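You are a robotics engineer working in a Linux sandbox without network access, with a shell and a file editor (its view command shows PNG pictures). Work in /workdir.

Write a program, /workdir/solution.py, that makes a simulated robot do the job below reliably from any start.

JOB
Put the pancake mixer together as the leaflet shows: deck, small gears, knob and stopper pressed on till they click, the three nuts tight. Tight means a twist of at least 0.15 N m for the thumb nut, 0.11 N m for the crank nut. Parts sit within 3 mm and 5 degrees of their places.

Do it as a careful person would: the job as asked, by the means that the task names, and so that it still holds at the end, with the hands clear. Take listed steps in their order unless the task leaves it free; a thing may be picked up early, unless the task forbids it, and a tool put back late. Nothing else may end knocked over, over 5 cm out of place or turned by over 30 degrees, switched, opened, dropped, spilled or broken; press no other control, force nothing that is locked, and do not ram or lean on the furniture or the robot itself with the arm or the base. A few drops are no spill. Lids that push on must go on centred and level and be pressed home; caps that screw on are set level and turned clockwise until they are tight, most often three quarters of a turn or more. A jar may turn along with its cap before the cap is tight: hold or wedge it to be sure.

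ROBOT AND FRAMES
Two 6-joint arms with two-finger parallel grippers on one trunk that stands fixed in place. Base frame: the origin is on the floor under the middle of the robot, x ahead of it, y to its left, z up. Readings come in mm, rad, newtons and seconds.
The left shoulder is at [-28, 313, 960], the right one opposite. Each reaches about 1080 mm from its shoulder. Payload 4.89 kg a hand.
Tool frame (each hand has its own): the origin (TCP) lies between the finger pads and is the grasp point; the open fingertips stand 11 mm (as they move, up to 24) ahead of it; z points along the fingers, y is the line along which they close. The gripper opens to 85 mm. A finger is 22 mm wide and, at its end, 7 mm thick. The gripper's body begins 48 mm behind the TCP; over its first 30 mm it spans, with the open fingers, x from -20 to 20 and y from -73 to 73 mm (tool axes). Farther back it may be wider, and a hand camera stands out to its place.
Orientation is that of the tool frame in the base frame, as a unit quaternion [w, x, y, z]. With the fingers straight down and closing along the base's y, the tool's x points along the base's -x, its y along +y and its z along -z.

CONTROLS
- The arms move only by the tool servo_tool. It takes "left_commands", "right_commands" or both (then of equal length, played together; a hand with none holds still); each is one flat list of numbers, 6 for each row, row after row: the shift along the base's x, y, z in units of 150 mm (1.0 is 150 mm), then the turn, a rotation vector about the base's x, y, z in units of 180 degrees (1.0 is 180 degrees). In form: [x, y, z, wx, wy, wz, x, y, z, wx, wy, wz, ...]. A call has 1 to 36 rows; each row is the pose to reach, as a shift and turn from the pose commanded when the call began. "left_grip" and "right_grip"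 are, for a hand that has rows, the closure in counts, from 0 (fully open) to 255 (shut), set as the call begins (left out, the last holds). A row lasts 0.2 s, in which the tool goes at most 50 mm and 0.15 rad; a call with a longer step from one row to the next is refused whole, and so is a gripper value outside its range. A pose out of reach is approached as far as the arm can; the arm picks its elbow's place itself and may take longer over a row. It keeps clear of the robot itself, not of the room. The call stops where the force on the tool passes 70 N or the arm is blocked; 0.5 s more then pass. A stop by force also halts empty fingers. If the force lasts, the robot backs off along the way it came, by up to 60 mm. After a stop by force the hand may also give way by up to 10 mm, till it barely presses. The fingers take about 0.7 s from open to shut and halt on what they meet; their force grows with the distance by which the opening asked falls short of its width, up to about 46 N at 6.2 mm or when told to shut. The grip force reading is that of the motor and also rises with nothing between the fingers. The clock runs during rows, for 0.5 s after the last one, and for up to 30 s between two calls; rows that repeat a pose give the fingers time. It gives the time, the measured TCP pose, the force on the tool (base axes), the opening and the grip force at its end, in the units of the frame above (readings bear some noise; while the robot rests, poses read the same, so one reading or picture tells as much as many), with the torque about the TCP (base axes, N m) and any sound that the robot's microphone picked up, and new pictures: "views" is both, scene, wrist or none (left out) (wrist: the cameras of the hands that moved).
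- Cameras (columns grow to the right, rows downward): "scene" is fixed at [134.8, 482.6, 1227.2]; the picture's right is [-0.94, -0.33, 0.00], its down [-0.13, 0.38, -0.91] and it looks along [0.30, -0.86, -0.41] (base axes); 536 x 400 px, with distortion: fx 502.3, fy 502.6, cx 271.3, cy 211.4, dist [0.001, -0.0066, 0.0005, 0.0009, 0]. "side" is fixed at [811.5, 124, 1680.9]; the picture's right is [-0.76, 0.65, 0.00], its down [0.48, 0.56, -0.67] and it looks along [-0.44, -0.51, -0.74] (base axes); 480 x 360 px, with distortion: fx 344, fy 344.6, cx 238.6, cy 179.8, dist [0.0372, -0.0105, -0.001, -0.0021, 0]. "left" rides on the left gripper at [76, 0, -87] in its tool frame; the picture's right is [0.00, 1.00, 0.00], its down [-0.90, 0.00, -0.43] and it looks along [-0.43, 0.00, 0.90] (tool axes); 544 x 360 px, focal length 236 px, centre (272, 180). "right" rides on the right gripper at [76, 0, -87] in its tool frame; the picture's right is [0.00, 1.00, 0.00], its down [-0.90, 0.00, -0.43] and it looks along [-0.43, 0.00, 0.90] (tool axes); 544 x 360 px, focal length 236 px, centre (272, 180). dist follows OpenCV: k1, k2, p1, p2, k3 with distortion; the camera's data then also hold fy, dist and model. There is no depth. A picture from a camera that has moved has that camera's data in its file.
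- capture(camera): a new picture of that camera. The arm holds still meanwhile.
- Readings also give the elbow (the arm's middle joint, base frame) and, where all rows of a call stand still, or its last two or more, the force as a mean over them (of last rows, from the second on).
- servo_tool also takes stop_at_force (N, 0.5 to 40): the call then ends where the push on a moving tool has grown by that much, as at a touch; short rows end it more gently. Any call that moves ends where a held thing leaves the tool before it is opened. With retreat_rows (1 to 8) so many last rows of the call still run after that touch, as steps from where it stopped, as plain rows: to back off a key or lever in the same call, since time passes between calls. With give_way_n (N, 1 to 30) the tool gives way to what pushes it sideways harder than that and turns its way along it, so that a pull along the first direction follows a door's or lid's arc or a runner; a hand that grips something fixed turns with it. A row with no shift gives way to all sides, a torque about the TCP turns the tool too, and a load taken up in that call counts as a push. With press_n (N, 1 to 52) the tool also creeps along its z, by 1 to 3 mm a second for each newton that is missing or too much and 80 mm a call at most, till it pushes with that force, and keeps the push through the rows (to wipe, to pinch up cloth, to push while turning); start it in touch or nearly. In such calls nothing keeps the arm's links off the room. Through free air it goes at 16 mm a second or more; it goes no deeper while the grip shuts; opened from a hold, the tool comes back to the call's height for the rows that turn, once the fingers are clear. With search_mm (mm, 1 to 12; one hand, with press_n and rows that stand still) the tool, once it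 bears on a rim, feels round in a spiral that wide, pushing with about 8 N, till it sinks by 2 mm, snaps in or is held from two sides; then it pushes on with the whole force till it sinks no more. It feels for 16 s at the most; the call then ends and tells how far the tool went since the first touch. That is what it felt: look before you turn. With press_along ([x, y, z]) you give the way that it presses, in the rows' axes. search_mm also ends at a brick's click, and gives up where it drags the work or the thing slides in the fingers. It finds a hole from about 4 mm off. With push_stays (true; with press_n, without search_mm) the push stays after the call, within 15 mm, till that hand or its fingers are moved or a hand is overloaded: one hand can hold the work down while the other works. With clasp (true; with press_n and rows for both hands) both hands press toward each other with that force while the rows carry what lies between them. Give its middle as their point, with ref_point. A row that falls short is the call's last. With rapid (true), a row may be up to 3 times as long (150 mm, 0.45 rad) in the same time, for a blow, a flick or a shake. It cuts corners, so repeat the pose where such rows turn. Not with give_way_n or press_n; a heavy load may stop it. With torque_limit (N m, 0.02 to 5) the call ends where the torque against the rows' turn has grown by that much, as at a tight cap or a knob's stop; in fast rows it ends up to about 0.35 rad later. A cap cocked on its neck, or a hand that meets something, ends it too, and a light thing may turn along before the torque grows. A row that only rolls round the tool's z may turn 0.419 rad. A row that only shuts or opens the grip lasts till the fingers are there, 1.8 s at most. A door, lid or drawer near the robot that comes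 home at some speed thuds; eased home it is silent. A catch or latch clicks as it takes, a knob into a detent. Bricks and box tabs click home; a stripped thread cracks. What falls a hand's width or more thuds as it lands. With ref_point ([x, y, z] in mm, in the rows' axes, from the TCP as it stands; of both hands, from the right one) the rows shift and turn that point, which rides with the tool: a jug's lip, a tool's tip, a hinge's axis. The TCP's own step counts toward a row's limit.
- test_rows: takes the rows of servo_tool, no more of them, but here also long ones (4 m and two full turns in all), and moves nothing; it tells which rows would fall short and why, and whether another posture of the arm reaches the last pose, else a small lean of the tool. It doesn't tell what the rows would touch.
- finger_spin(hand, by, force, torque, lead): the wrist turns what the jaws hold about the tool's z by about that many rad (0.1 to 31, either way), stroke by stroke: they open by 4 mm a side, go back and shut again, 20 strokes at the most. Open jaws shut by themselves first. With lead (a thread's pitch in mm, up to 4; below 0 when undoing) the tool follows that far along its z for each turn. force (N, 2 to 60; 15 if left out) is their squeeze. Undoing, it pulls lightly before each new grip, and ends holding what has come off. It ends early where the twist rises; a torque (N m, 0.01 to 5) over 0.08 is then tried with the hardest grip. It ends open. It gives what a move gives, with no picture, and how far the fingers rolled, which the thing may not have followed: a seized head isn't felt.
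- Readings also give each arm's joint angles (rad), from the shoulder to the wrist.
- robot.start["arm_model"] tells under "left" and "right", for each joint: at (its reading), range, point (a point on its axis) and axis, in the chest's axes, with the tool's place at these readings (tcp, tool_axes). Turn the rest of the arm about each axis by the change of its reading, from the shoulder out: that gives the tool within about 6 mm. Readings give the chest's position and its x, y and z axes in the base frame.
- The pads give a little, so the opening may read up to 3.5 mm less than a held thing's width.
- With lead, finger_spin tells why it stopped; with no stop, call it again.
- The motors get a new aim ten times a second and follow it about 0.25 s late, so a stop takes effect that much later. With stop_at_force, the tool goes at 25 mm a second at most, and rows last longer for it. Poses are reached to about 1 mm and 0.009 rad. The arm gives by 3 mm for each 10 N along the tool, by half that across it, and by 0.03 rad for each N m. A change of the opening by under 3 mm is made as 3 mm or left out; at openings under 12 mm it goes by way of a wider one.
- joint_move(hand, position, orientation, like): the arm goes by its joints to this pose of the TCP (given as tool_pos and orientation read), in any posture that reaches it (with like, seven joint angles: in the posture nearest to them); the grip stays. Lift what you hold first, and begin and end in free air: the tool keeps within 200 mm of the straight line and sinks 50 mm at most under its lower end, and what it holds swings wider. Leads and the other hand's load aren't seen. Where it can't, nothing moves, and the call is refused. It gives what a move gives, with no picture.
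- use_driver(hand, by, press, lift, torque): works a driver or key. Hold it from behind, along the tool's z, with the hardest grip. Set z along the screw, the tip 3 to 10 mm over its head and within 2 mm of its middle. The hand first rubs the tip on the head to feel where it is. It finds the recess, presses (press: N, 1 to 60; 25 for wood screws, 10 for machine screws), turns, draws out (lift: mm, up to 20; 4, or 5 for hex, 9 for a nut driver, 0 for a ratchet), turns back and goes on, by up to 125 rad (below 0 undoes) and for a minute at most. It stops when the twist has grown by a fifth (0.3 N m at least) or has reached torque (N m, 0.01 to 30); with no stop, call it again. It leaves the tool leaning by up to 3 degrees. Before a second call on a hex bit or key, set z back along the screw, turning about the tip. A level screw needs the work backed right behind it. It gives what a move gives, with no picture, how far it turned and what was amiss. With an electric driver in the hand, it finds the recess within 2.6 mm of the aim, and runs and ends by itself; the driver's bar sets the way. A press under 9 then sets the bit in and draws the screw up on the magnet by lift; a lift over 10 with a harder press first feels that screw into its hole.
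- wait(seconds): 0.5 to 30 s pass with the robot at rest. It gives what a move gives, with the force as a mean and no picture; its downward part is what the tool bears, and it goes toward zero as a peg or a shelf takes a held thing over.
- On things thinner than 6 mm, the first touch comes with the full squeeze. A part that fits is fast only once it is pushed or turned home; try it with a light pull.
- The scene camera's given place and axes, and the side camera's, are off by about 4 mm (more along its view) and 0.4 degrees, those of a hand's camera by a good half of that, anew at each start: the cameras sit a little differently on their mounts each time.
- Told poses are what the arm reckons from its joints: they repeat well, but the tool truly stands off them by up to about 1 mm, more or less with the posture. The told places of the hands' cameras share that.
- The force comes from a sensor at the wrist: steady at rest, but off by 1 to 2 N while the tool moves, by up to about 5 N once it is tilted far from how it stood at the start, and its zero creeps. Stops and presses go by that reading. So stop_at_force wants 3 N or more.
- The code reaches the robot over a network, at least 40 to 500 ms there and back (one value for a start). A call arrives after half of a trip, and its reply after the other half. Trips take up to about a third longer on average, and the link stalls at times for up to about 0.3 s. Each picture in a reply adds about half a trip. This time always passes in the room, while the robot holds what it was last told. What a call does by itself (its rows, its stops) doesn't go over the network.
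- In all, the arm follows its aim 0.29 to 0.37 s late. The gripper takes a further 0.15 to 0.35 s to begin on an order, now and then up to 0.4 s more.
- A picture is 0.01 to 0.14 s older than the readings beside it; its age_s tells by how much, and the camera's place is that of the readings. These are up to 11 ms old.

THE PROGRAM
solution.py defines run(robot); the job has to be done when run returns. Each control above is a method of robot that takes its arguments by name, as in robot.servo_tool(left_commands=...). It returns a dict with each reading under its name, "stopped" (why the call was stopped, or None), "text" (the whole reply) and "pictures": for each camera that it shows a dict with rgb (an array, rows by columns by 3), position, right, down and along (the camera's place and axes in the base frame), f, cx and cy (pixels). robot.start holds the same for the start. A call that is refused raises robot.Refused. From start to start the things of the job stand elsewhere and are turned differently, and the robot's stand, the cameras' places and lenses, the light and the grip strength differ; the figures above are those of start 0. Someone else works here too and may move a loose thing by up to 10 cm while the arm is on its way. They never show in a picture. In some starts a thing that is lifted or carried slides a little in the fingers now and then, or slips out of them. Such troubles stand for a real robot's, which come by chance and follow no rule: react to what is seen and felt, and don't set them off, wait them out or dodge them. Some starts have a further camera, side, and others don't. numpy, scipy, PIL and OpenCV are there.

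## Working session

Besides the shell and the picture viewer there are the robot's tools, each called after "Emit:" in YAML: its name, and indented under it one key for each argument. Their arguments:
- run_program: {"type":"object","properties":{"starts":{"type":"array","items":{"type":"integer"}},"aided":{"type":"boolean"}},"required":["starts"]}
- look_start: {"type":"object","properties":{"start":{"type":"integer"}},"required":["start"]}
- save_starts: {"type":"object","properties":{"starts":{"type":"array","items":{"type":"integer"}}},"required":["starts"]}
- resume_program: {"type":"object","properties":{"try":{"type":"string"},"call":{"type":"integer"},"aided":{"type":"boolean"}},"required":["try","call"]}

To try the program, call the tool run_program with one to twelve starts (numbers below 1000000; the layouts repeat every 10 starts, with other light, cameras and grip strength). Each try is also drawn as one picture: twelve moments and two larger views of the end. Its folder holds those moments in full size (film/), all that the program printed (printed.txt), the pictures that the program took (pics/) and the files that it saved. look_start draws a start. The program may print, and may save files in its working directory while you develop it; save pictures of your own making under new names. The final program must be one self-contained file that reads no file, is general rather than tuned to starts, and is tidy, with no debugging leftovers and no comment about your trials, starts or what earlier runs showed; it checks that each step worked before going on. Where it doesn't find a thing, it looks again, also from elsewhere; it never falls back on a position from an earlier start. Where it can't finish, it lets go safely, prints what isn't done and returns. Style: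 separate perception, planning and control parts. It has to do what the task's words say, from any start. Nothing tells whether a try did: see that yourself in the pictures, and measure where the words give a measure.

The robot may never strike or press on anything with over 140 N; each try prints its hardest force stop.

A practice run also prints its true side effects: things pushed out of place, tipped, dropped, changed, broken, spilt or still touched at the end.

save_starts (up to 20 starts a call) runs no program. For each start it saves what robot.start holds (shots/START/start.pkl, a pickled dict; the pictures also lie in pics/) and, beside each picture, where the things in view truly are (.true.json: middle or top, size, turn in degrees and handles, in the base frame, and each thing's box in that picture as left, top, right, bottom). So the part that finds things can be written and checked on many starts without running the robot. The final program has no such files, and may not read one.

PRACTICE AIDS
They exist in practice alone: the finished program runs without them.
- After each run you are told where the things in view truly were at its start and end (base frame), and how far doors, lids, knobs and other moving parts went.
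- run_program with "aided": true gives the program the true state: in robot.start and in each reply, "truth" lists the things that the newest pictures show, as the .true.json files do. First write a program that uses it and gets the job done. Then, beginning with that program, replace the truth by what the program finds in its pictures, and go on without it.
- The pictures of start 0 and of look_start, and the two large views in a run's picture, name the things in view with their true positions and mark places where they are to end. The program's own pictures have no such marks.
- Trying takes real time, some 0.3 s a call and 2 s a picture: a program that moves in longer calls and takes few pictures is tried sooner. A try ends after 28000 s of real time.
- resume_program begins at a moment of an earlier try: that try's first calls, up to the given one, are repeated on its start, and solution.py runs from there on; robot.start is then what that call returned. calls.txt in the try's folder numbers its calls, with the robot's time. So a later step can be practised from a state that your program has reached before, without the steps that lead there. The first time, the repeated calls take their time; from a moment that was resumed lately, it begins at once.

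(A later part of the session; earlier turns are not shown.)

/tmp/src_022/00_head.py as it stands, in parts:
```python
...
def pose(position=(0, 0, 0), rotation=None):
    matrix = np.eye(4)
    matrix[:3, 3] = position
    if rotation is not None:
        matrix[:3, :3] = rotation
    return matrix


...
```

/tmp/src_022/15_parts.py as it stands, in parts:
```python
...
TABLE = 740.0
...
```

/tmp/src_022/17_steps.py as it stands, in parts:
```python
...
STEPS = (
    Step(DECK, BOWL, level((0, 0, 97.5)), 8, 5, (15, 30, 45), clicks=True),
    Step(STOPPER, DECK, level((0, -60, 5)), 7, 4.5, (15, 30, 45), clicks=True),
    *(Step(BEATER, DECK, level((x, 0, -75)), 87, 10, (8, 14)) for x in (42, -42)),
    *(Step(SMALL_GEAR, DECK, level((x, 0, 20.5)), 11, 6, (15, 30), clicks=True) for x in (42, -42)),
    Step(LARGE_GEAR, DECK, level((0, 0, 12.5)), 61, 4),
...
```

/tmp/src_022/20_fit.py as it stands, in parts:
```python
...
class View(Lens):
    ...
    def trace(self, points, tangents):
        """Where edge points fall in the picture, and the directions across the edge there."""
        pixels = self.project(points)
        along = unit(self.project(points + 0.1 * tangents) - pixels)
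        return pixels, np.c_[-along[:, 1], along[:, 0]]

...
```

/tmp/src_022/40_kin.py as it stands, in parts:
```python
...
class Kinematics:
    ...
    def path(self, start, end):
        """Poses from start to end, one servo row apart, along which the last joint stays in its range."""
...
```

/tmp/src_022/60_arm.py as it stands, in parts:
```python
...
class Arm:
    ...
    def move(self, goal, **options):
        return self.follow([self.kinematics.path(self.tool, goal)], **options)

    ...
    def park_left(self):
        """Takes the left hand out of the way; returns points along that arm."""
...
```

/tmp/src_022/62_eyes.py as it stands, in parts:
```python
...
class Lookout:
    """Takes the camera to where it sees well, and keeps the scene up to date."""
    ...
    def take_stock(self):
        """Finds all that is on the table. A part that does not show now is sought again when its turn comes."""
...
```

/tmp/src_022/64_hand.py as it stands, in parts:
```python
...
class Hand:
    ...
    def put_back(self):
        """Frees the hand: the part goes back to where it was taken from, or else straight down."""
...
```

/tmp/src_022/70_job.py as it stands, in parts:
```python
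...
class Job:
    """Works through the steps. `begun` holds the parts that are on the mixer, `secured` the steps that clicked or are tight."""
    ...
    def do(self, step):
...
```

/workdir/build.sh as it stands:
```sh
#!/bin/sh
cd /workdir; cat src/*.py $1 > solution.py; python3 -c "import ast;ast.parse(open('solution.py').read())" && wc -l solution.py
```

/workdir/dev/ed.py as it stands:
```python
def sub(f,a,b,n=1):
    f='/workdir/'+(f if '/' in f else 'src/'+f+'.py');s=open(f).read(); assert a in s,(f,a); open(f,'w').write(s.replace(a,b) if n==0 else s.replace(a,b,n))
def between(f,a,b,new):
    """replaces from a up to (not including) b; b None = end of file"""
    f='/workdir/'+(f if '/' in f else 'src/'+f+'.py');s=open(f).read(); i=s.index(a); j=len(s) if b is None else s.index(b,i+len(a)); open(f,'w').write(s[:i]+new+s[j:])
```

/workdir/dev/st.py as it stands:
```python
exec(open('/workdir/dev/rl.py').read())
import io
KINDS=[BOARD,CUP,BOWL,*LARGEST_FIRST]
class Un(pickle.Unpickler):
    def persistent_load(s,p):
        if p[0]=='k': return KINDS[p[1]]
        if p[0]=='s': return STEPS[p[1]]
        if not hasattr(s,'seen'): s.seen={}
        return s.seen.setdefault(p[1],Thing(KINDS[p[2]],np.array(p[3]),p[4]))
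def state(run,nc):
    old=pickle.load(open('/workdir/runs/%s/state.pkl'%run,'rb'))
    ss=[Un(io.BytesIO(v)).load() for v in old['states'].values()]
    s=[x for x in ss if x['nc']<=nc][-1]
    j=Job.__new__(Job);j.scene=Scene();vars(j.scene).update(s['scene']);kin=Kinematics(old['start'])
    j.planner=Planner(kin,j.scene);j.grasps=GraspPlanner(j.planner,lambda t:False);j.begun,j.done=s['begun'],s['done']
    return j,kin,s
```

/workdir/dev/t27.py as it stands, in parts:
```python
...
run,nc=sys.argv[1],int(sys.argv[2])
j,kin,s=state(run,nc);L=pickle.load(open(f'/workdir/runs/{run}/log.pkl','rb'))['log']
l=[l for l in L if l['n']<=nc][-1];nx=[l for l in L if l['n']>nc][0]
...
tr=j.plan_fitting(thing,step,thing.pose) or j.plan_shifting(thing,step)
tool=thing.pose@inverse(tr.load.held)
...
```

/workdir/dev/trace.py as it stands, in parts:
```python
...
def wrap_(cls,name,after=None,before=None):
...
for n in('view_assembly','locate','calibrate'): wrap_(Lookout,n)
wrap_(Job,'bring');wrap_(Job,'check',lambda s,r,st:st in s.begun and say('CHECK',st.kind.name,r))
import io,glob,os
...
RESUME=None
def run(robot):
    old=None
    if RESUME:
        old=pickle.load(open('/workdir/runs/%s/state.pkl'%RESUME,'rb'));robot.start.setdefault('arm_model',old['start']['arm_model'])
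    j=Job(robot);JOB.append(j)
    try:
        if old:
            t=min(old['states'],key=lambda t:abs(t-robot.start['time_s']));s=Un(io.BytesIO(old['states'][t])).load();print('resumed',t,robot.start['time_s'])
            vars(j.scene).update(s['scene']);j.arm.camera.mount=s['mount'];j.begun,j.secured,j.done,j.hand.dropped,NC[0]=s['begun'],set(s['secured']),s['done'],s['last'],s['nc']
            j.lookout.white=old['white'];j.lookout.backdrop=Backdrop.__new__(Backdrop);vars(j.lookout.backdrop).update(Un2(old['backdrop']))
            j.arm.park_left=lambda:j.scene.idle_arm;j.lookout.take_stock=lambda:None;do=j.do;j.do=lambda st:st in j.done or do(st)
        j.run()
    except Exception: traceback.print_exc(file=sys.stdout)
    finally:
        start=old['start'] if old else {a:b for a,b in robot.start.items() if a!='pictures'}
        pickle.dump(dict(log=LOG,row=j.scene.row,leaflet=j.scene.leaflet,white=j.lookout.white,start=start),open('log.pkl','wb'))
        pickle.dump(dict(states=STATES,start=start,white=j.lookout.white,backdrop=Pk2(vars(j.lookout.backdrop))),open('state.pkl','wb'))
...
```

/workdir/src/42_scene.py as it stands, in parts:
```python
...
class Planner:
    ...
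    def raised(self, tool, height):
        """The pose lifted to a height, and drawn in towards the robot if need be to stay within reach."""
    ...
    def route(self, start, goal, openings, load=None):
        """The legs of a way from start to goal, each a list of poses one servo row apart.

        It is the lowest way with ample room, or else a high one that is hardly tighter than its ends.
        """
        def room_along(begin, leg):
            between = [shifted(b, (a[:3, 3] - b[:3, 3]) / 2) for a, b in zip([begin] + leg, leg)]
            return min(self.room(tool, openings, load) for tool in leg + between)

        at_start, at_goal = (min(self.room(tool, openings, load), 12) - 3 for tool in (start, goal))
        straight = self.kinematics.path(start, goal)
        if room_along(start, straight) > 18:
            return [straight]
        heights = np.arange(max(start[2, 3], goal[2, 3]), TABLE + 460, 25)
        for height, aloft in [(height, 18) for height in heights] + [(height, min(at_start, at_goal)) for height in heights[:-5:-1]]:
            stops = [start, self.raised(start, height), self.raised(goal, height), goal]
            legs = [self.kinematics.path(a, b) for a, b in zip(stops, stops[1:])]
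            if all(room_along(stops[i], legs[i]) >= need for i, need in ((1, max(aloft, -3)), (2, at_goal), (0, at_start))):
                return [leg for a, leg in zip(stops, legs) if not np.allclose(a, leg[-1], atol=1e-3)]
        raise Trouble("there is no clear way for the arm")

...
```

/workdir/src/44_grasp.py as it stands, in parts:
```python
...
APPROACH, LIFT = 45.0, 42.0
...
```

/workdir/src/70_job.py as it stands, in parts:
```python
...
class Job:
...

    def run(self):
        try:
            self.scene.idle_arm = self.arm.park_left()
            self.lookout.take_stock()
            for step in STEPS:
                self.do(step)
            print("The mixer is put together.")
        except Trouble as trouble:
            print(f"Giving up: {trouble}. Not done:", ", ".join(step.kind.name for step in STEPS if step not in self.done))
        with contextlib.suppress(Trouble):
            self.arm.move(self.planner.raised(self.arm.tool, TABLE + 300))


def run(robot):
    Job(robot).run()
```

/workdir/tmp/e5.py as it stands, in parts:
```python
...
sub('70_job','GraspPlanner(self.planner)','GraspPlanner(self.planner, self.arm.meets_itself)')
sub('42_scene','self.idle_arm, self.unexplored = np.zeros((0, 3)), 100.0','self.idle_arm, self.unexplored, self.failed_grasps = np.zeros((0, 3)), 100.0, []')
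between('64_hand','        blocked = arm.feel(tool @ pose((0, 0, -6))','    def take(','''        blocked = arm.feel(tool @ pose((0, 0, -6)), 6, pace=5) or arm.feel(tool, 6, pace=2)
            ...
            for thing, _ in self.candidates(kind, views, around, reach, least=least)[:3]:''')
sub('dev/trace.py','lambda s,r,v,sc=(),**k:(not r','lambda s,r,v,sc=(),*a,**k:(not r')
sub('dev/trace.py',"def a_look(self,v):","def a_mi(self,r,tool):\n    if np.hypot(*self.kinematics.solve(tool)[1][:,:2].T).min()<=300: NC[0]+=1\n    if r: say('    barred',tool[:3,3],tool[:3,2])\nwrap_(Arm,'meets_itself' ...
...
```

```bash
cd /workdir && python3 - <<'EOF'
import sys;sys.path.insert(0,'dev')
from ed import *
between('42_scene','        heights = np.arange(max(start','                return [leg for a, leg','''        heights = np.arange(max(start[2, 3], goal[2, 3]), TABLE + 460, 25)
        tightest = max(min(at_start, at_goal), -3)
        for height, aloft in [(height, 18) for height in heights] + [(height, tightest) for height in heights[:-7:-1]]:
            stops = [start, self.raised(start, height), self.raised(goal, height), goal]
            legs = [self.kinematics.path(a, b) for a, b in zip(stops, stops[1:])]
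            if all(room_along(stops[i], legs[i]) >= need for i, need in ((1, aloft), (2, at_goal), (0, at_start))):
''')
between('70_job','    def run(self):','def run(robot):','''    def run(self):
        """Does the job. Whatever goes wrong, the hand ends empty and clear of the table."""
        try:
            self.scene.idle_arm = self.arm.park_left()
            self.lookout.take_stock()
            for step in STEPS:
                self.do(step)
            print("The mixer is put together.")
        except Exception as error:
            left = ", ".join(step.kind.name for step in STEPS if step not in self.done)
            print(f"Giving up: {error}. Not done: {left}.")
        with contextlib.suppress(Trouble):
            self.hand.put_back()
            self.arm.move(self.planner.raised(self.arm.tool, TABLE + 300))


''')
sub('dev/trace.py',"wrap_(Job,'bring');","""def tb(f):
    def g(self,*a,**k):
        try: return f(self,*a,**k)
        except Trouble: raise
        except Exception: traceback.print_exc(file=sys.stdout);raise
    return g
Job.do=tb(Job.do);Lookout.take_stock=tb(Lookout.take_stock)
wrap_(Job,'bring');""")
EOF
cd dev; cat >> t27.py <<'EOF'
if len(sys.argv)==3:
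    legs=j.planner.route(l['tool'],tool@pose((0,0,-APPROACH)),[85,tr.opening]);print([(len(x),x[-1][:3,3]) for x in legs])
EOF
python3 t27.py 022_start52 602 | tail -1; python3 t27.py 022_start43 660 | tail -1; cd ..; awk 'length>120' src/*.py | wc -l; ./build.sh dev/trace.py
```

```text
[(9, array([ 442.7, -916.9, 1192.9])), (23, array([ 472.3, -941.8, 1192.9])), (9, array([ 472.3, -941.8,  820.8]))]
[(9, array([ 568.6, -802.1, 1185.2])), (14, array([ 563.8, -836. , 1185.2])), (9, array([ 563.8, -836. ,  815.2]))]
44
2537 solution.py
```

Emit:
run_program:
  starts: [100,101,102,103,104,105]
  aided: true

```text
start 100: the program ran to its end; ended at 1783 s after 748 calls; force stops 0; side effects: none; picture: runs/023_start100/film.png
truly, at the start (base frame, mm): mixer bowl middle [429.0, -407.0, 792.0], turned -101.0 degrees; wire beater middle [624.0, -718.0, 756.0], turned -82.0 degrees; wire beater middle [344.0, -844.0, 802.0], turned -84.0 degrees; large gear wheel middle [544.0, -244.0, 774.0], turned 21.0 degrees; gear cover middle [346.0, -622.0, 767.0], turned -135.0 degrees; crank arm middle [507.0, -861.0, 762.0], turned -92.0 degrees; gear deck middle [528.0, -71.0, 785.0], turned 63.0 degrees; small gear middle [342.0, -14.0, 755.0], turned -117.0 degrees; small gear middle [355.0, -129.0, 755.0], turned 115.0 degrees; thumb nut middle [417.0, -756.0, 757.0], turned 124.0 degrees; thumb nut middle [401.0, -820.0, 757.0], turned -27.0 degrees; crank nut middle [462.0, -591.0, 757.0], turned 17.0 degrees; crank knob middle [481.0, -749.0, 764.0], turned 135.0 degrees; filler stopper middle [461.0, -257.0, 760.0], turned -154.0 degrees; plastic board middle [438.0, -147.0, 744.0], turned -94.0 degrees; tea chest middle [848.0, -49.0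, 769.0], turned -73.0 degrees
truly, at the end (base frame, mm): mixer bowl middle [429.0, -406.0, 792.0], turned -104.0 degrees; wire beater middle [453.0, -372.0, 815.0], turned 125.0 degrees; wire beater middle [404.0, -439.0, 815.0], turned 15.0 degrees; large gear wheel middle [429.0, -406.0, 875.0], turned 21.0 degrees; gear cover middle [429.0, -405.0, 868.0], turned -127.0 degrees; crank arm middle [408.0, -390.0, 902.0], turned 143.0 degrees; gear deck middle [429.0, -406.0, 874.0], turned 54.0 degrees; small gear middle [404.0, -439.0, 864.0], turned -111.0 degrees; small gear middle [453.0, -372.0, 864.0], turned 143.0 degrees; thumb nut middle [470.0, -349.0, 883.0], turned 153.0 degrees; thumb nut middle [387.0, -462.0, 883.0], turned -29.0 degrees; crank nut middle [429.0, -406.0, 909.0], turned 26.0 degrees; crank knob middle [384.0, -373.0, 914.0], turned 174.0 degrees; filler stopper middle [477.0, -441.0, 855.0], turned -172.0 degrees; plastic board middle [438.0, -147.0, 744.0], turned -94.0 degrees; leaflet middle [700.0, -456.0, 873.0], turned -91.0 degrees
 1.1 2.4] tq -0.150 op 24.2 stopped in row 7 (right hand): the tor 
[1619 #681]     regrip {} [ 429.5 -405.7  929.1] roll -2.80 F [1.1 0.9 1.2] tq 0.040 op 23.8  
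[1620 #682]     tighten {'press_n': 12} [ 429.5 -405.7  929. ] roll -2.70 F [-2.7  1.  15.3] tq 0.220 op 23.8  
[1622 #683]     tighten {'press_n': 12} [ 429.4 -405.7  929. ] roll -2.64 F [-1.9  1.2 12.4] tq 0.230 op 23.8  
[1640 #692]   assembly True 3 moved [-0.4, 0.1] -0.7 q 0.64  true -0.2 -0.5 -0.0 tilt 0 yaw 54
[1640 #692] on seat True crank nut [ 429.  -405.7  908.9] tilt 1.6 yaw 8.2 | true +0.0 -0.3 +0.1 tilt 0 yaw 26 q 0.58 in deck [-0.2  0.1 63.4] -45.0
[1640 #692] CHECK crank nut True
The crank nut is in place.
[1659 #698]   assembly True 3 moved [-0.1, -0.5] -0.1 q 0.65  true -0.1 -0.0 -0.0 tilt 0 yaw 54
[1659 #698] crank crank arm [ 412.8 -386.2  901.5] tilt 2.2 yaw 129.2 | true +0.2 +0.2 +0.5 tilt 2 yaw 129 in deck 76.1
[1659 #698] ADVANCE knob (resume call 699)
[1659 #700] swing crank arm 13.9
[1675 #705]     swing {} [ 393.8 -361.9  925.9] roll 0.67 F [1.4 1.  2.7] tq 0.040 op 10.1  
[1698 #714]   assembly True 3 moved [-0.3, -0.1] 0.1 q 0.58  true +0.2 +0.1 -0.0 tilt 0 yaw 54
[1698 #714] crank crank arm [ 408.3 -391.   902.1] tilt 2.0 yaw 143.5 | true -0.3 +1.0 -0.1 tilt 2 yaw 143 in deck 90.2
[1717 #720] inspect True knob [ 481.3 -749.2  763.5] tilt 0.0 yaw 0.0 | true -0.3 +0.2 +0.5 tilt 0 yaw 135 merits [119.1]
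[1717 #721] take knob band 0 pitch 0 off 0 depth 9.0 open 40.5 goal [ 384.5 -373.3  899. ] tilt 2
[1731 #726]     take {} [ 482.2 -749.2  782.9] roll 0.12 F [1.  1.2 1.9] tq 0.040 op 25.7  
[1752 #735]     lower_into {'stop_at_force': 5.0} [ 384.9 -372.7  933.6] roll 0.10 F [1.6 0.9 2.8] tq 0.050 op 25.7 stopped in row 13 (right hand): the fo 
[1752 #735]       at [0.8 0.1 0.3]
[1754 #736]     press {'press_n': 15} [ 384.7 -372.3  932.9] roll 0.10 F [-0.7  1.3 13.3] tq 0.040 op 25.7  
[1756 #737]     press {'press_n': 30} [ 385.2 -372.8  926.8] roll 0.10 F [-2.   4.  21.8] tq 0.020 op 25.7  heard: snap
[1757 #738]   lowered [ 1.  -0.1 -6.1]
[1779 #746]   assembly True 3 moved [-0.2, 0.0] -0.1 q 0.60  true +0.2 -0.0 -0.0 tilt 0 yaw 54
[1779 #746] crank crank arm [ 407.9 -390.7  902. ] tilt 2.0 yaw 142.8 | true +0.1 +0.7 -0.0 tilt 2 yaw 143 in deck 89.7
[1779 #746] on seat True knob [ 384.2 -372.9  913.3] tilt 1.9 yaw 37.8 | true -0.2 -0.1 +0.7 tilt 2 yaw 174 q 0.72 in deck [-0.3 55.  61. ] -15.3
[1779 #746] CHECK knob True
The knob is in place.
The mixer is put together.

start 101: the program ran to its end; ended at 1818 s after 751 calls; force stops 0; side effects: none; picture: runs/023_start101/film.png
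truly, at the start (base frame, mm): mixer bowl middle [467.0, -539.0, 792.0], turned 174.0 degrees; wire beater middle [336.0, -728.0, 802.0], turned -97.0 degrees; wire beater middle [529.0, -795.0, 802.0], turned -90.0 degrees; large gear wheel middle [322.0, -330.0, 774.0], turned -145.0 degrees; gear cover middle [356.0, -875.0, 767.0], turned -77.0 degrees; crank arm middle [508.0, -943.0, 763.0], turned -64.0 degrees; gear deck middle [510.0, -129.0, 785.0], turned 61.0 degrees; small gear middle [424.0, -298.0, 755.0], turned 149.0 degrees; small gear middle [356.0, -177.0, 755.0], turned -99.0 degrees; thumb nut middle [556.0, -704.0, 757.0], turned -6.0 degrees; thumb nut middle [382.0, -686.0, 757.0], turned 97.0 degrees; crank nut middle [573.0, -859.0, 753.0], turned 160.0 degrees; crank knob middle [588.0, -906.0, 752.0], turned -84.0 degrees; filler stopper middle [497.0, -279.0, 760.0], turned -133.0 degrees; plastic board middle [446.0, -232.0, 744.0], turned -99.0 degrees; plastic board middle [439.0, -820.0, 762.0], turned -90.0 degrees
truly, at the end (base frame, mm): mixer bowl middle [466.0, -538.0, 792.0], turned 172.0 degrees; wire beater middle [488.0, -503.0, 815.0], turned -9.0 degrees; wire beater middle [444.0, -573.0, 815.0], turned -137.0 degrees; large gear wheel middle [467.0, -538.0, 875.0], turned 151.0 degrees; gear cover middle [467.0, -538.0, 868.0], turned -122.0 degrees; crank arm middle [445.0, -524.0, 902.0], turned 147.0 degrees; gear deck middle [466.0, -538.0, 874.0], turned 58.0 degrees; small gear middle [488.0, -503.0, 864.0], turned 179.0 degrees; small gear middle [444.0, -573.0, 864.0], turned 118.0 degrees; thumb nut middle [503.0, -479.0, 883.0], turned -84.0 degrees; thumb nut middle [429.0, -598.0, 883.0], turned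 98.0 degrees; crank nut middle [466.0, -538.0, 909.0], turned 157.0 degrees; crank knob middle [420.0, -508.0, 914.0], turned -71.0 degrees; filler stopper middle [517.0, -570.0, 855.0], turned -165.0 degrees; leaflet middle [740.0, -531.0, 873.0], turned -89.0 degrees; plastic board middle [446.0, -232.0, 744.0], turned -99.0 degrees
  762. ] tilt 79
[1602 #666]     take {} [ 592.5 -906.3  769.2] roll -0.83 F [ 0.1 -0.7  1.3] tq 0.010 op 26.0  
[1617 #673]     put_down {'stop_at_force': 5.0} [ 528.3 -909.2  778.3] roll 0.88 F [ 0.5 -0.8  2.1] tq 0.000 op 26.0 stopped in row 10 (right hand): the fo 
[1636 #681]   assembly True 3 moved [-0.0, 0.2] -0.1 q 0.53  true -0.6 -0.1 +0.0 tilt 0 yaw 58
[1636 #681] crank crank arm [ 445.1 -524.2  901.7] tilt 2.1 yaw 147.6 | true -0.1 +0.2 +0.3 tilt 2 yaw 147 in deck 89.9
[1636 #681] ADVANCE knob (resume call 682)
[1655 #687] inspect True knob [ 530.2 -904.   761.3] tilt 80.3 yaw -13.4 | true -0.2 -1.0 -0.3 tilt 80 yaw 171 merits [105.5]
[1655 #687] take knob band 0 pitch 45 off -4 depth 7.0 open 40.5 goal [ 535.  -908.6  751.7] tilt 0
[1674 #693]     take {} [ 526.6 -914.2  777.9] roll 0.66 F [ 1.  -0.3  1.4] tq 0.070 op 26.0  
[1683 #697]   SLID 2.2 knob [ 536.  -910.1  808.3] tilt 3.0 yaw 74.7 | true -1.0 +2.1 +1.7 tilt 1 yaw -95
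[1690 #700]     put_down {'stop_at_force': 5.0} [ 524.  -895.5  776.3] roll -0.12 F [ 1.5 -0.8  1.8] tq -0.080 op 26.0 stopped in row 10 (right hand): the fo 
[1711 #708]   assembly True 3 moved [-0.1, 0.1] -0.0 q 0.50  true -0.5 -0.2 +0.0 tilt 0 yaw 58
[1711 #708] crank crank arm [ 445.  -524.1  901.7] tilt 2.0 yaw 147.7 | true +0.0 +0.1 +0.3 tilt 2 yaw 147 in deck 90.0
[1711 #708] ADVANCE knob (resume call 709)
[1760 #724] inspect True knob [ 448.4 -858.4  763.5] tilt 0.0 yaw -0.2 | true -0.4 +0.4 +0.5 tilt 0 yaw -98 merits [-100.   107.8  114.9]
[1760 #725] take knob band 0 pitch 0 off 0 depth 9.0 open 40.5 goal [ 419.9 -508.3  898.7] tilt 2
[1772 #730]     take {} [ 448.9 -858.2  782.1] roll -0.02 F [ 0.7 -0.7  1.9] tq 0.010 op 26.5  
[1791 #739]     lower_into {'stop_at_force': 5.0} [ 418.6 -507.8  933.2] roll -0.04 F [ 0.6 -0.4  2.5] tq 0.010 op 26.5 stopped in row 12 (right hand): the fo 
[1791 #739]       at [-0.4  0.2  1.1]
[1793 #740]     press {'press_n': 15} [ 418.9 -507.6  931.4] roll -0.04 F [-1.2  0.5 11.4] tq 0.010 op 26.5  heard: snap
[1794 #741]   lowered [ 0.   0.3 -0.5]
[1814 #749]   assembly True 3 moved [-0.0, 0.4] -0.1 q 0.52  true -0.6 -0.3 +0.0 tilt 0 yaw 58
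[1814 #749] crank crank arm [ 444.9 -523.9  902. ] tilt 1.9 yaw 147.5 | true +0.1 -0.1 +0.0 tilt 2 yaw 147 in deck 89.7
[1814 #749] on seat True knob [ 419.8 -508.   913.4] tilt 1.4 yaw 27.5 | true +0.2 -0.0 +0.6 tilt 2 yaw -71 q 0.70 in deck [ 0.2 55.  61. ] -30.2
[1814 #749] CHECK knob True
The knob is in place.
The mixer is put together.

start 102: the program ran to its end; ended at 1667 s after 732 calls; force stops 0; side effects: none; picture: runs/023_start102/film.png
truly, at the start (base frame, mm): mixer bowl middle [528.0, -470.0, 792.0], turned -166.0 degrees; wire beater middle [672.0, -833.0, 756.0], turned -89.0 degrees; wire beater middle [551.0, -955.0, 756.0], turned -5.0 degrees; large gear wheel middle [363.0, -284.0, 769.0], turned 55.0 degrees; gear cover middle [402.0, -732.0, 767.0], turned -86.0 degrees; crank arm middle [442.0, -920.0, 758.0], turned 2.0 degrees; gear deck middle [560.0, -136.0, 785.0], turned -93.0 degrees; small gear middle [447.0, -262.0, 755.0], turned -92.0 degrees; small gear middle [382.0, -83.0, 751.0], turned -96.0 degrees; thumb nut middle [605.0, -737.0, 757.0], turned -92.0 degrees; thumb nut middle [472.0, -736.0, 757.0], turned 62.0 degrees; crank nut middle [545.0, -718.0, 757.0], turned 41.0 degrees; crank knob middle [503.0, -639.0, 764.0], turned -57.0 degrees; filler stopper middle [512.0, -262.0, 760.0], turned -4.0 degrees; plastic board middle [512.0, -155.0, 744.0], turned -96.0 degrees; plastic board middle [483.0, -767.0, 762.0], turned -86.0 degrees
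truly, at the end (base frame, mm): mixer bowl middle [528.0, -471.0, 792.0], turned -167.0 degrees; wire beater middle [506.0, -506.0, 815.0], turned -81.0 degrees; wire beater middle [550.0, -435.0, 815.0], turned -114.0 degrees; large gear wheel middle [528.0, -471.0, 875.0], turned 36.0 degrees; gear cover middle [528.0, -470.0, 868.0], turned -122.0 degrees; crank arm middle [550.0, -485.0, 902.0], turned -33.0 degrees; gear deck middle [528.0, -471.0, 874.0], turned -122.0 degrees; small gear middle [506.0, -506.0, 864.0], turned -63.0 degrees; small gear middle [550.0, -435.0, 864.0], turned -62.0 degrees; thumb nut middle [565.0, -411.0, 883.0], turned -139.0 degrees; thumb nut middle [491.0, -530.0, 883.0], turned 43.0 degrees; crank nut middle [528.0, -471.0, 909.0], turned 39.0 degrees; crank knob middle [575.0, -501.0, 914.0], turned -32.0 degrees; filler stopper middle [477.0, -439.0, 855.0], turned -21.0 degrees; leaflet middle [803.0, -498.0, 873.0], turned -96.0 degrees; plastic board middle [483.0, -767.0, 762.0], turned -86.0 degrees
-0.4 -1.  -0.1] tq -0.020 op 24.4  
[1517 #669]     tighten {'press_n': 12} [ 528.1 -470.4  929.1] roll -2.70 F [-4.4  0.3 17.2] tq 0.180 op 24.4  
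[1518 #670]     tighten {'press_n': 12} [ 528.1 -470.4  929.1] roll -2.65 F [-3.1 -1.  12.7] tq 0.370 op 24.4  
[1535 #679]   assembly True 3 moved [-0.6, -0.9] -0.7 q 0.60  true -0.3 -0.6 -0.0 tilt 0 yaw -122
[1535 #679] on seat True crank nut [ 528.2 -470.6  909.1] tilt 2.4 yaw -1.9 | true -0.2 -0.4 -0.1 tilt 0 yaw 39 q 0.52 in deck [-0.1  0.1 63.6] 120.0
[1535 #679] CHECK crank nut True
The crank nut is in place.
[1553 #685]   assembly True 3 moved [0.0, 0.3] 0.0 q 0.51  true -0.4 -0.9 -0.0 tilt 0 yaw -122
[1553 #685] crank crank arm [ 549.5 -485.1  901.6] tilt 2.2 yaw -35.2 | true -0.5 +0.1 +0.4 tilt 2 yaw -35 in deck 86.6
[1553 #685] ADVANCE knob (resume call 686)
[1553 #685] swing crank arm 3.4
[1566 #690]     swing {} [ 574.5 -502.7  926.1] roll 0.19 F [-0.8 -1.8  0.2] tq 0.010 op 9.9  
[1586 #699]   assembly True 3 moved [0.1, -0.1] 0.0 q 0.53  true -0.5 -0.8 -0.0 tilt 0 yaw -122
[1586 #699] crank crank arm [ 550.4 -483.9  901.6] tilt 2.1 yaw -32.1 | true -0.4 -0.1 +0.4 tilt 2 yaw -32 in deck 89.8
[1606 #705] inspect True knob [ 503.  -639.4  763.5] tilt 0.0 yaw 0.4 | true +0.0 +0.4 +0.5 tilt 0 yaw -57 merits [112.1]
[1606 #705] take knob band 0 pitch 0 off 0 depth 9.0 open 40.5 goal [ 575.6 -499.7  898.5] tilt 2
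[1622 #710]     take {} [ 503.1 -640.2  782.7] roll 0.04 F [-0.7 -0.5  1.3] tq -0.010 op 26.0  
[1629 #714]   SLID 1.9 knob [ 576.8 -499.5  963.4] tilt 1.6 yaw 27.8 | true -0.8 +0.5 +2.6 tilt 2 yaw -30
[1638 #719]     lower_into {'stop_at_force': 5.0} [ 577.4 -500.9  933.8] roll -0.11 F [-1.7 -0.2  1.9] tq -0.010 op 26.0 stopped in row 14 (right hand): the fo 
[1638 #719]       at [ 0.5 -0.3 -0.3]
[1640 #720]     press {'press_n': 15} [ 577.3 -501.   932.9] roll -0.12 F [ 0.1 -0.5 13.8] tq -0.010 op 26.0  
[1642 #721]     press {'press_n': 30} [ 577.5 -501.1  924.1] roll -0.13 F [-2.4 -0.9 20. ] tq 0.010 op 25.6  heard: snap
[1643 #722]   lowered [ 0.4 -0.5 -9.5]
[1662 #730]   assembly True 3 moved [-0.0, 0.2] 0.1 q 0.54  true -0.5 -0.8 -0.0 tilt 0 yaw -122
[1662 #730] crank crank arm [ 550.3 -484.7  902. ] tilt 2.0 yaw -33.6 | true -0.3 -0.3 +0.0 tilt 2 yaw -33 in deck 88.2
[1662 #730] on seat True knob [ 575.  -500.3  913. ] tilt 1.5 yaw 26.4 | true +0.0 -0.7 +1.0 tilt 2 yaw -32 q 0.65 in deck [ 0.9 55.1 60.7] 148.2
[1662 #730] CHECK knob True
The knob is in place.
The mixer is put together.

start 103: the program ran to its end; ended at 1863 s after 731 calls; force stops 0; side effects: none; picture: runs/023_start103/film.png
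truly, at the start (base frame, mm): mixer bowl middle [577.0, -442.0, 792.0], turned -2.0 degrees; wire beater middle [579.0, -620.0, 802.0], turned -90.0 degrees; wire beater middle [677.0, -820.0, 756.0], turned 102.0 degrees; large gear wheel middle [394.0, -295.0, 765.0], turned -24.0 degrees; gear cover middle [363.0, -632.0, 764.0], turned -90.0 degrees; crank arm middle [490.0, -862.0, 762.0], turned 77.0 degrees; gear deck middle [522.0, -3.0, 784.0], turned -15.0 degrees; small gear middle [370.0, -8.0, 755.0], turned 81.0 degrees; small gear middle [377.0, -191.0, 755.0], turned 78.0 degrees; thumb nut middle [436.0, -636.0, 757.0], turned -9.0 degrees; thumb nut middle [445.0, -728.0, 757.0], turned -123.0 degrees; crank nut middle [503.0, -697.0, 757.0], turned 65.0 degrees; crank knob middle [635.0, -721.0, 753.0], turned -104.0 degrees; filler stopper middle [446.0, -136.0, 760.0], turned 25.0 degrees; plastic board middle [471.0, -143.0, 744.0], turned -96.0 degrees; plastic board middle [489.0, -720.0, 762.0], turned -90.0 degrees
truly, at the end (base frame, mm): mixer bowl middle [577.0, -441.0, 792.0], turned -2.0 degrees; wire beater middle [596.0, -479.0, 815.0], turned -95.0 degrees; wire beater middle [557.0, -404.0, 815.0], turned 68.0 degrees; large gear wheel middle [576.0, -441.0, 875.0], turned -41.0 degrees; gear cover middle [577.0, -441.0, 868.0], turned -63.0 degrees; crank arm middle [599.0, -429.0, 902.0], turned 27.0 degrees; gear deck middle [577.0, -441.0, 874.0], turned -63.0 degrees; small gear middle [557.0, -404.0, 864.0], turned -33.0 degrees; small gear middle [596.0, -479.0, 864.0], turned -34.0 degrees; thumb nut middle [608.0, -504.0, 883.0], turned 2.0 degrees; thumb nut middle [545.0, -379.0, 883.0], turned -83.0 degrees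; crank nut middle [577.0, -441.0, 909.0], turned 97.0 degrees; crank knob middle [626.0, -415.0, 914.0], turned -152.0 degrees; filler stopper middle [523.0, -468.0, 855.0], turned -8.0 degrees; leaflet middle [794.0, -442.0, 873.0], turned -88.0 degrees; plastic board middle [471.0, -143.0, 744.0], turned -96.0 degrees
goal [ 584.9 -789.1  762.1] tilt 78
[1670 #657]     take {} [ 638.3 -721.4  769.4] roll -0.54 F [-0.2  1.   0.7] tq 0.020 op 26.9  
[1686 #664]     put_down {'stop_at_force': 5.0} [ 579.5 -807.5  778.3] roll 1.01 F [-0.1  1.4  0.1] tq 0.010 op 26.9 stopped in row 11 (right hand): the fo 
[1706 #672]   assembly True 3 moved [0.3, 0.2] -0.1 q 0.57  true +0.3 -0.5 -0.0 tilt 0 yaw -63
[1706 #672] crank crank arm [ 599.1 -428.6  901.6] tilt 2.3 yaw 27.5 | true -0.1 -0.4 +0.4 tilt 2 yaw 27 in deck 90.5
[1706 #672] ADVANCE knob (resume call 673)
[1725 #678] inspect True knob [ 582.6 -801.5  760.4] tilt 78.9 yaw -14.5 | true -0.6 -1.5 +1.6 tilt 79 yaw 157 merits [99.4]
[1725 #678] take knob band 0 pitch 45 off -4 depth 7.0 open 40.5 goal [ 585.4 -807.1  751.7] tilt 0
[1738 #683]     take {} [ 579.9 -812.   777. ] roll 0.73 F [ 1.  -0.1 -0.6] tq 0.120 op 26.4  
[1755 #690]     put_down {'stop_at_force': 5.0} [ 575.4 -796.6  776.8] roll 0.01 F [-0.5  1.6  1.7] tq -0.020 op 26.4 stopped in row 10 (right hand): the fo 
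[1778 #698]   assembly True 3 moved [-0.1, -0.4] 0.0 q 0.58  true +0.5 -0.1 -0.0 tilt 0 yaw -63
[1778 #698] crank crank arm [ 598.9 -428.9  901.6] tilt 2.3 yaw 27.5 | true +0.1 -0.1 +0.4 tilt 2 yaw 27 in deck 90.5
[1778 #698] ADVANCE knob (resume call 699)
[1798 #704] inspect True knob [ 584.5 -806.8  762. ] tilt 0.5 yaw 0.1 | true -0.5 -0.2 +2.0 tilt 0 yaw -177 merits [102.6]
[1798 #704] take knob band 0 pitch 0 off 0 depth 9.0 open 40.5 goal [ 625.2 -415.2  898.5] tilt 2
[1810 #709]     take {} [ 584.3 -805.9  780.8] roll -0.05 F [-0.1  0.9 -0.5] tq 0.000 op 26.0  
[1831 #718]     lower_into {'stop_at_force': 5.0} [ 626.4 -414.4  931.6] roll 0.10 F [-1.4  1.1  1.5] tq 0.020 op 26.0 stopped in row 13 (right hand): the fo 
[1831 #718]       at [ 0.4  0.1 -0.5]
[1833 #719]     press {'press_n': 15} [ 626.7 -414.3  930.6] roll 0.10 F [-1.3  0.6 13.6] tq 0.010 op 26.0  
[1835 #720]     press {'press_n': 30} [ 626.6 -414.9  921.6] roll 0.09 F [-2.6  0.4 19.7] tq 0.060 op 25.7  heard: snap
[1836 #721]   lowered [  0.7  -0.3 -10.2]
[1859 #729]   assembly True 3 moved [0.0, 0.1] 0.1 q 0.56  true +0.5 -0.2 -0.0 tilt 0 yaw -63
[1859 #729] crank crank arm [ 599.5 -428.9  901.8] tilt 2.1 yaw 27.8 | true -0.5 -0.1 +0.2 tilt 2 yaw 27 in deck 90.8
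[1859 #729] on seat True knob [ 625.6 -415.3  911.8] tilt 2.2 yaw 27.8 | true +0.4 +0.3 +2.2 tilt 2 yaw -152 q 0.58 in deck [-0.3 54.7 59.5] 90.8
[1859 #729] CHECK knob True
The knob is in place.
The mixer is put together.

start 104: the program ran to its end; ended at 1974 s after 778 calls; force stops 0; side effects: none; picture: runs/023_start104/film.png
truly, at the start (base frame, mm): mixer bowl middle [532.0, -439.0, 792.0], turned -102.0 degrees; wire beater middle [680.0, -705.0, 793.0], turned -67.0 degrees; wire beater middle [417.0, -835.0, 802.0], turned 58.0 degrees; large gear wheel middle [517.0, -278.0, 774.0], turned 159.0 degrees; gear cover middle [436.0, -701.0, 767.0], turned -173.0 degrees; crank arm middle [639.0, -767.0, 763.0], turned 167.0 degrees; gear deck middle [667.0, -78.0, 783.0], turned -102.0 degrees; small gear middle [424.0, -8.0, 751.0], turned 59.0 degrees; small gear middle [522.0, -176.0, 755.0], turned -121.0 degrees; thumb nut middle [560.0, -681.0, 757.0], turned 139.0 degrees; thumb nut middle [560.0, -576.0, 751.0], turned -3.0 degrees; crank nut middle [487.0, -863.0, 753.0], turned 77.0 degrees; crank knob middle [688.0, -862.0, 752.0], turned 93.0 degrees; filler stopper middle [630.0, -230.0, 760.0], turned -7.0 degrees; plastic board middle [539.0, -150.0, 744.0], turned -98.0 degrees; plastic board middle [539.0, -720.0, 762.0], turned -90.0 degrees
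truly, at the end (base frame, mm): mixer bowl middle [533.0, -438.0, 792.0], turned -104.0 degrees; wire beater middle [511.0, -473.0, 815.0], turned -10.0 degrees; large gear wheel middle [533.0, -438.0, 875.0], turned 172.0 degrees; gear cover middle [533.0, -437.0, 868.0], turned -122.0 degrees; crank arm middle [555.0, -452.0, 902.0], turned -32.0 degrees; gear deck middle [533.0, -438.0, 874.0], turned -122.0 degrees; small gear middle [555.0, -402.0, 864.0], turned 118.0 degrees; small gear middle [511.0, -473.0, 864.0], turned 132.0 degrees; thumb nut middle [570.0, -379.0, 883.0], turned 163.0 degrees; thumb nut middle [496.0, -497.0, 883.0], turned 26.0 degrees; crank nut middle [533.0, -438.0, 909.0], turned 143.0 degrees; crank knob middle [580.0, -467.0, 914.0], turned 27.0 degrees; filler stopper middle [482.0, -406.0, 855.0], turned -27.0 degrees; leaflet middle [851.0, -466.0, 873.0], turned -80.0 degrees; plastic board middle [539.0, -720.0, 762.0], turned -90.0 degrees; plastic board middle [539.0, -150.0, 744.0], turned -98.0 degrees
 26.0  
[1787 #707]   SLID 3.3 knob [ 628.7 -822.6  809.7] tilt 74.9 yaw -114.6 | true -0.7 -1.4 +0.3 tilt 79 yaw -28
[1794 #710]     put_down {'stop_at_force': 5.0} [ 627.9 -825.7  775.3] roll 1.03 F [ 0.7 -0.9  1.9] tq 0.020 op 26.0 stopped in row 10 (right hand): the fo 
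[1814 #718]   assembly True 3 moved [-0.2, -0.1] 0.0 q 0.61  true +0.1 -0.9 -0.0 tilt 0 yaw -122
[1814 #718] crank crank arm [ 554.3 -451.1  901.1] tilt 2.3 yaw -31.7 | true -0.3 +0.1 +0.9 tilt 2 yaw -32 in deck 90.7
[1814 #718] ADVANCE knob (resume call 719)
[1833 #724] inspect True knob [ 629.5 -821.   760.6] tilt 78.4 yaw -14.5 | true -0.5 -1.0 +0.4 tilt 80 yaw -28 merits [100.5]
[1833 #724] take knob band 0 pitch 45 off -4 depth 7.0 open 40.5 goal [ 634.2 -826.2  751.7] tilt 0
[1853 #730]     take {} [ 626.3 -830.3  777.9] roll 0.83 F [ 0.6 -2.1  0.5] tq 0.130 op 26.0  
[1869 #737]     put_down {'stop_at_force': 5.0} [ 625.5 -814.7  777. ] roll 0.09 F [ 2.9 -0.3  2.5] tq -0.240 op 26.0 stopped in row 10 (right hand): the fo 
[1891 #745]   assembly True 3 moved [-0.0, 0.3] -0.0 q 0.51  true +0.1 -1.1 -0.0 tilt 0 yaw -122
[1891 #745] crank crank arm [ 554.5 -451.1  901.1] tilt 2.4 yaw -31.7 | true -0.5 +0.1 +0.9 tilt 2 yaw -32 in deck 90.8
[1891 #745] ADVANCE knob (resume call 746)
[1910 #751] inspect True knob [ 634.2 -825.7  762.4] tilt 0.5 yaw -0.2 | true -0.2 -0.3 +1.6 tilt 0 yaw -7 merits [106.9]
[1910 #751] take knob band 0 pitch 0 off 0 depth 9.0 open 40.5 goal [ 579.7 -466.6  897.8] tilt 2
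[1923 #756]     take {} [ 634.7 -826.6  780.7] roll -0.01 F [ 1.3 -1.2  1.4] tq -0.030 op 26.4  
[1943 #765]     lower_into {'stop_at_force': 5.0} [ 582.  -468.2  931.5] roll -0.06 F [ 0.9 -1.4  2.5] tq -0.020 op 26.4 stopped in row 12 (right hand): the fo 
[1943 #765]       at [ 0.1 -0.3  0.7]
[1945 #766]     press {'press_n': 15} [ 582.  -468.   930.5] roll -0.06 F [ 1.7 -1.4 14.7] tq -0.010 op 26.4  
[1947 #767]     press {'press_n': 30} [ 582.2 -467.9  922.7] roll -0.06 F [ 1.   0.5 20.6] tq -0.040 op 25.6  heard: snap
[1948 #768]   lowered [ 0.4  0.2 -8.1]
[1970 #776]   assembly True 3 moved [-0.2, 0.0] 0.1 q 0.52  true +0.1 -1.0 -0.0 tilt 0 yaw -122
[1970 #776] crank crank arm [ 554.8 -451.3  901.5] tilt 2.2 yaw -32.0 | true +0.2 -0.7 +0.5 tilt 2 yaw -32 in deck 90.3
[1970 #776] on seat True knob [ 580.1 -466.8  912.3] tilt 1.6 yaw 28.0 | true -0.1 -0.2 +1.7 tilt 2 yaw 27 q 0.67 in deck [-0.  55.4 59.9] 150.3
[1970 #776] CHECK knob True
The knob is in place.
The mixer is put together.

start 105: the program ran to its end; ended at 1692 s after 737 calls; force stops 0; side effects: none; picture: runs/023_start105/film.png
truly, at the start (base frame, mm): mixer bowl middle [609.0, -483.0, 792.0], turned 163.0 degrees; wire beater middle [819.0, -699.0, 756.0], turned 120.0 degrees; wire beater middle [662.0, -756.0, 802.0], turned 154.0 degrees; large gear wheel middle [516.0, -309.0, 769.0], turned 162.0 degrees; gear cover middle [566.0, -755.0, 767.0], turned -83.0 degrees; crank arm middle [620.0, -883.0, 763.0], turned 160.0 degrees; gear deck middle [774.0, -99.0, 783.0], turned 174.0 degrees; small gear middle [552.0, -94.0, 755.0], turned -88.0 degrees; small gear middle [521.0, -171.0, 751.0], turned -37.0 degrees; thumb nut middle [623.0, -676.0,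 757.0], turned 82.0 degrees; thumb nut middle [759.0, -883.0, 757.0], turned 56.0 degrees; crank nut middle [530.0, -913.0, 753.0], turned 27.0 degrees; crank knob middle [718.0, -806.0, 764.0], turned -6.0 degrees; filler stopper middle [522.0, -230.0, 756.0], turned 50.0 degrees; plastic board middle [654.0, -190.0, 744.0], turned -88.0 degrees; plastic board middle [649.0, -786.0, 762.0], turned -83.0 degrees
truly, at the end (base frame, mm): mixer bowl middle [615.0, -481.0, 792.0], turned 153.0 degrees; wire beater middle [629.0, -521.0, 815.0], turned -126.0 degrees; wire beater middle [601.0, -441.0, 815.0], turned 158.0 degrees; large gear wheel middle [615.0, -481.0, 875.0], turned 128.0 degrees; gear cover middle [615.0, -481.0, 868.0], turned -70.0 degrees; crank arm middle [591.0, -490.0, 902.0], turned -160.0 degrees; gear deck middle [615.0, -481.0, 874.0], turned 110.0 degrees; small gear middle [629.0, -521.0, 864.0], turned -161.0 degrees; small gear middle [601.0, -441.0, 864.0], turned -86.0 degrees; thumb nut middle [591.0, -415.0, 883.0], turned 71.0 degrees; thumb nut middle [638.0, -547.0, 883.0], turned 5.0 degrees; crank nut middle [615.0, -481.0, 909.0], turned 5.0 degrees; crank knob middle [563.0, -501.0, 914.0], turned 28.0 degrees; filler stopper middle [671.0, -461.0, 855.0], turned 11.0 degrees; plastic board middle [649.0, -786.0, 762.0], turned -83.0 degrees; leaflet middle [927.0, -445.0, 873.0], turned -97.0 degrees
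4.0  
[1534 #669]     stroke {'torque_limit': 0.12} [ 613.9 -481.5  929.5] roll 1.99 F [-1.7  1.7  0.5] tq -0.040 op 23.2 stopped in row 7 (right hand): the tor 
[1541 #673]     regrip {} [ 613.7 -481.8  930.2] roll -2.80 F [-0.8 -1.5  1.1] tq -0.020 op 24.4  
[1542 #674]     tighten {'press_n': 12} [ 614.8 -481.4  930.1] roll -2.69 F [-0.3  0.1 10.8] tq 0.180 op 24.4  
[1544 #675]     tighten {'press_n': 12} [ 614.8 -481.4  930. ] roll -2.64 F [ 0.1  0.1 13.8] tq 0.340 op 24.4  
[1564 #684]   assembly True 3 moved [0.9, 0.6] -4.9 q 0.70  true -0.1 +0.4 +0.0 tilt 0 yaw 110
[1564 #684] on seat True crank nut [ 614.8 -481.2  908.6] tilt 1.0 yaw 94.7 | true +0.2 +0.2 +0.4 tilt 0 yaw 5 q 0.58 in deck [ 0.3  0.1 63.1] -15.0
[1564 #684] CHECK crank nut True
The crank nut is in place.
[1580 #690]   assembly True 3 moved [-0.1, -0.1] 0.1 q 0.66  true -0.1 +0.5 +0.0 tilt 0 yaw 110
[1580 #690] crank crank arm [ 590.  -486.8  901.7] tilt 2.3 yaw -169.5 | true +0.0 +0.8 +0.3 tilt 2 yaw -169 in deck 80.6
[1580 #690] ADVANCE knob (resume call 691)
[1580 #690] swing crank arm 9.4
[1594 #695]     swing {} [ 559.5 -491.6  926.5] roll -0.61 F [0.7 0.  1.3] tq 0.010 op 10.0  
[1614 #704]   assembly True 3 moved [-0.1, -0.1] 0.0 q 0.62  true +0.1 +0.6 +0.0 tilt 0 yaw 110
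[1614 #704] crank crank arm [ 590.9 -490.7  901.6] tilt 2.3 yaw -160.2 | true +0.1 +0.7 +0.4 tilt 2 yaw -160 in deck 89.9
[1632 #710] inspect True knob [ 717.6 -806.3  763.5] tilt 0.0 yaw 0.2 | true +0.4 +0.3 +0.5 tilt 0 yaw -6 merits [109.7]
[1632 #710] take knob band 0 pitch 0 off 0 depth 9.0 open 40.5 goal [ 563.  -500.8  898.4] tilt 2
[1647 #716]     take {} [ 718.  -806.4  781.8] roll 0.34 F [0.1 0.3 0.5] tq -0.030 op 26.4  
[1665 #725]     lower_into {'stop_at_force': 5.0} [ 562.6 -501.5  932.6] roll 0.01 F [0.9 0.9 2.7] tq -0.030 op 26.4 stopped in row 13 (right hand): the fo 
[1665 #725]       at [ 0.  -0.1  1.1]
[1667 #726]     press {'press_n': 15} [ 562.4 -501.5  931.2] roll 0.00 F [-5.2 -0.1 14.8] tq 0.000 op 26.4  heard: snap
[1668 #727]   lowered [-0.2  0.2 -0. ]
[1688 #735]   assembly True 3 moved [-0.0, -0.0] 0.1 q 0.63  true -0.0 +0.5 +0.0 tilt 0 yaw 110
[1688 #735] crank crank arm [ 590.8 -490.8  901.9] tilt 2.2 yaw -160.1 | true +0.2 +0.8 +0.1 tilt 2 yaw -160 in deck 90.1
[1688 #735] on seat True knob [ 562.9 -500.7  912.7] tilt 2.4 yaw 34.9 | true +0.1 -0.3 +1.3 tilt 2 yaw 28 q 0.72 in deck [-0.1 55.  60.4] -74.9
[1688 #735] CHECK knob True
The knob is in place.
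The mixer is put together.
```

```bash
cd /workdir && rm -rf keep/src_023 && cp -r src keep/src_023 && cat > tmp/nm.sh <<'EOF'
#!/bin/sh
for d in runs/$1_start*; do echo "== $d"; grep -n -E "Trying|False|NOT THERE|Giving|Traceback|SLID ([4-9]|[0-9][0-9])\.|thud|crack" $d/printed.txt | grep -v "on seat False" | sed -e "s/  */ /g" | cut -c1-${2:-150}; done
EOF
chmod +x tmp/nm.sh; tmp/nm.sh 023; grep -h "on seat True beater" runs/023_start104/printed.txt | cut -c1-200
```

```text
== runs/023_start100
7:[ 203 #73] SLID 6.6 deck [ 429.5 -407.2 927.9] tilt 0.5 yaw 59.5 | true -0.5 +0.2 -0.9 tilt 0 yaw 60
8:Trying again: the deck has slid in the fingers.
== runs/023_start101
75:[ 591 #237] CHECK small gear False
== runs/023_start102
== runs/023_start103
2:[ 159 #56] assembly False 3 moved [0.0, 0.0] 0.0 q 0.11 true +2.7 -4.3 -0.5 tilt 0 yaw -2
== runs/023_start104
63:[ 536 #206] CHECK small gear False
77:[ 598 #232] NOT THERE small gear [423.5 -7.7 749.8] tilt 35.3 yaw 29.5 | true -0.5 +77.7 +2.2 tilt 90 yaw 31
78:Trying again: the small gear is no longer where it was seen.
== runs/023_start105
[ 386 #147] on seat True beater [ 510.9 -475.1  815.3] tilt 1.1 yaw 59.8 | true +0.1 +0.1 -0.3 tilt 0 yaw -8 q 0.67 in deck [ 43.5   0.2 -75.2] -180.0
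[ 462 #176] on seat True beater [ 553.9 -402.6  815.4] tilt 1.6 yaw 89.8 | true -0.9 +0.6 -0.4 tilt 0 yaw 150 q 0.64 in deck [-41.    2.2 -75.1] -150.0
```

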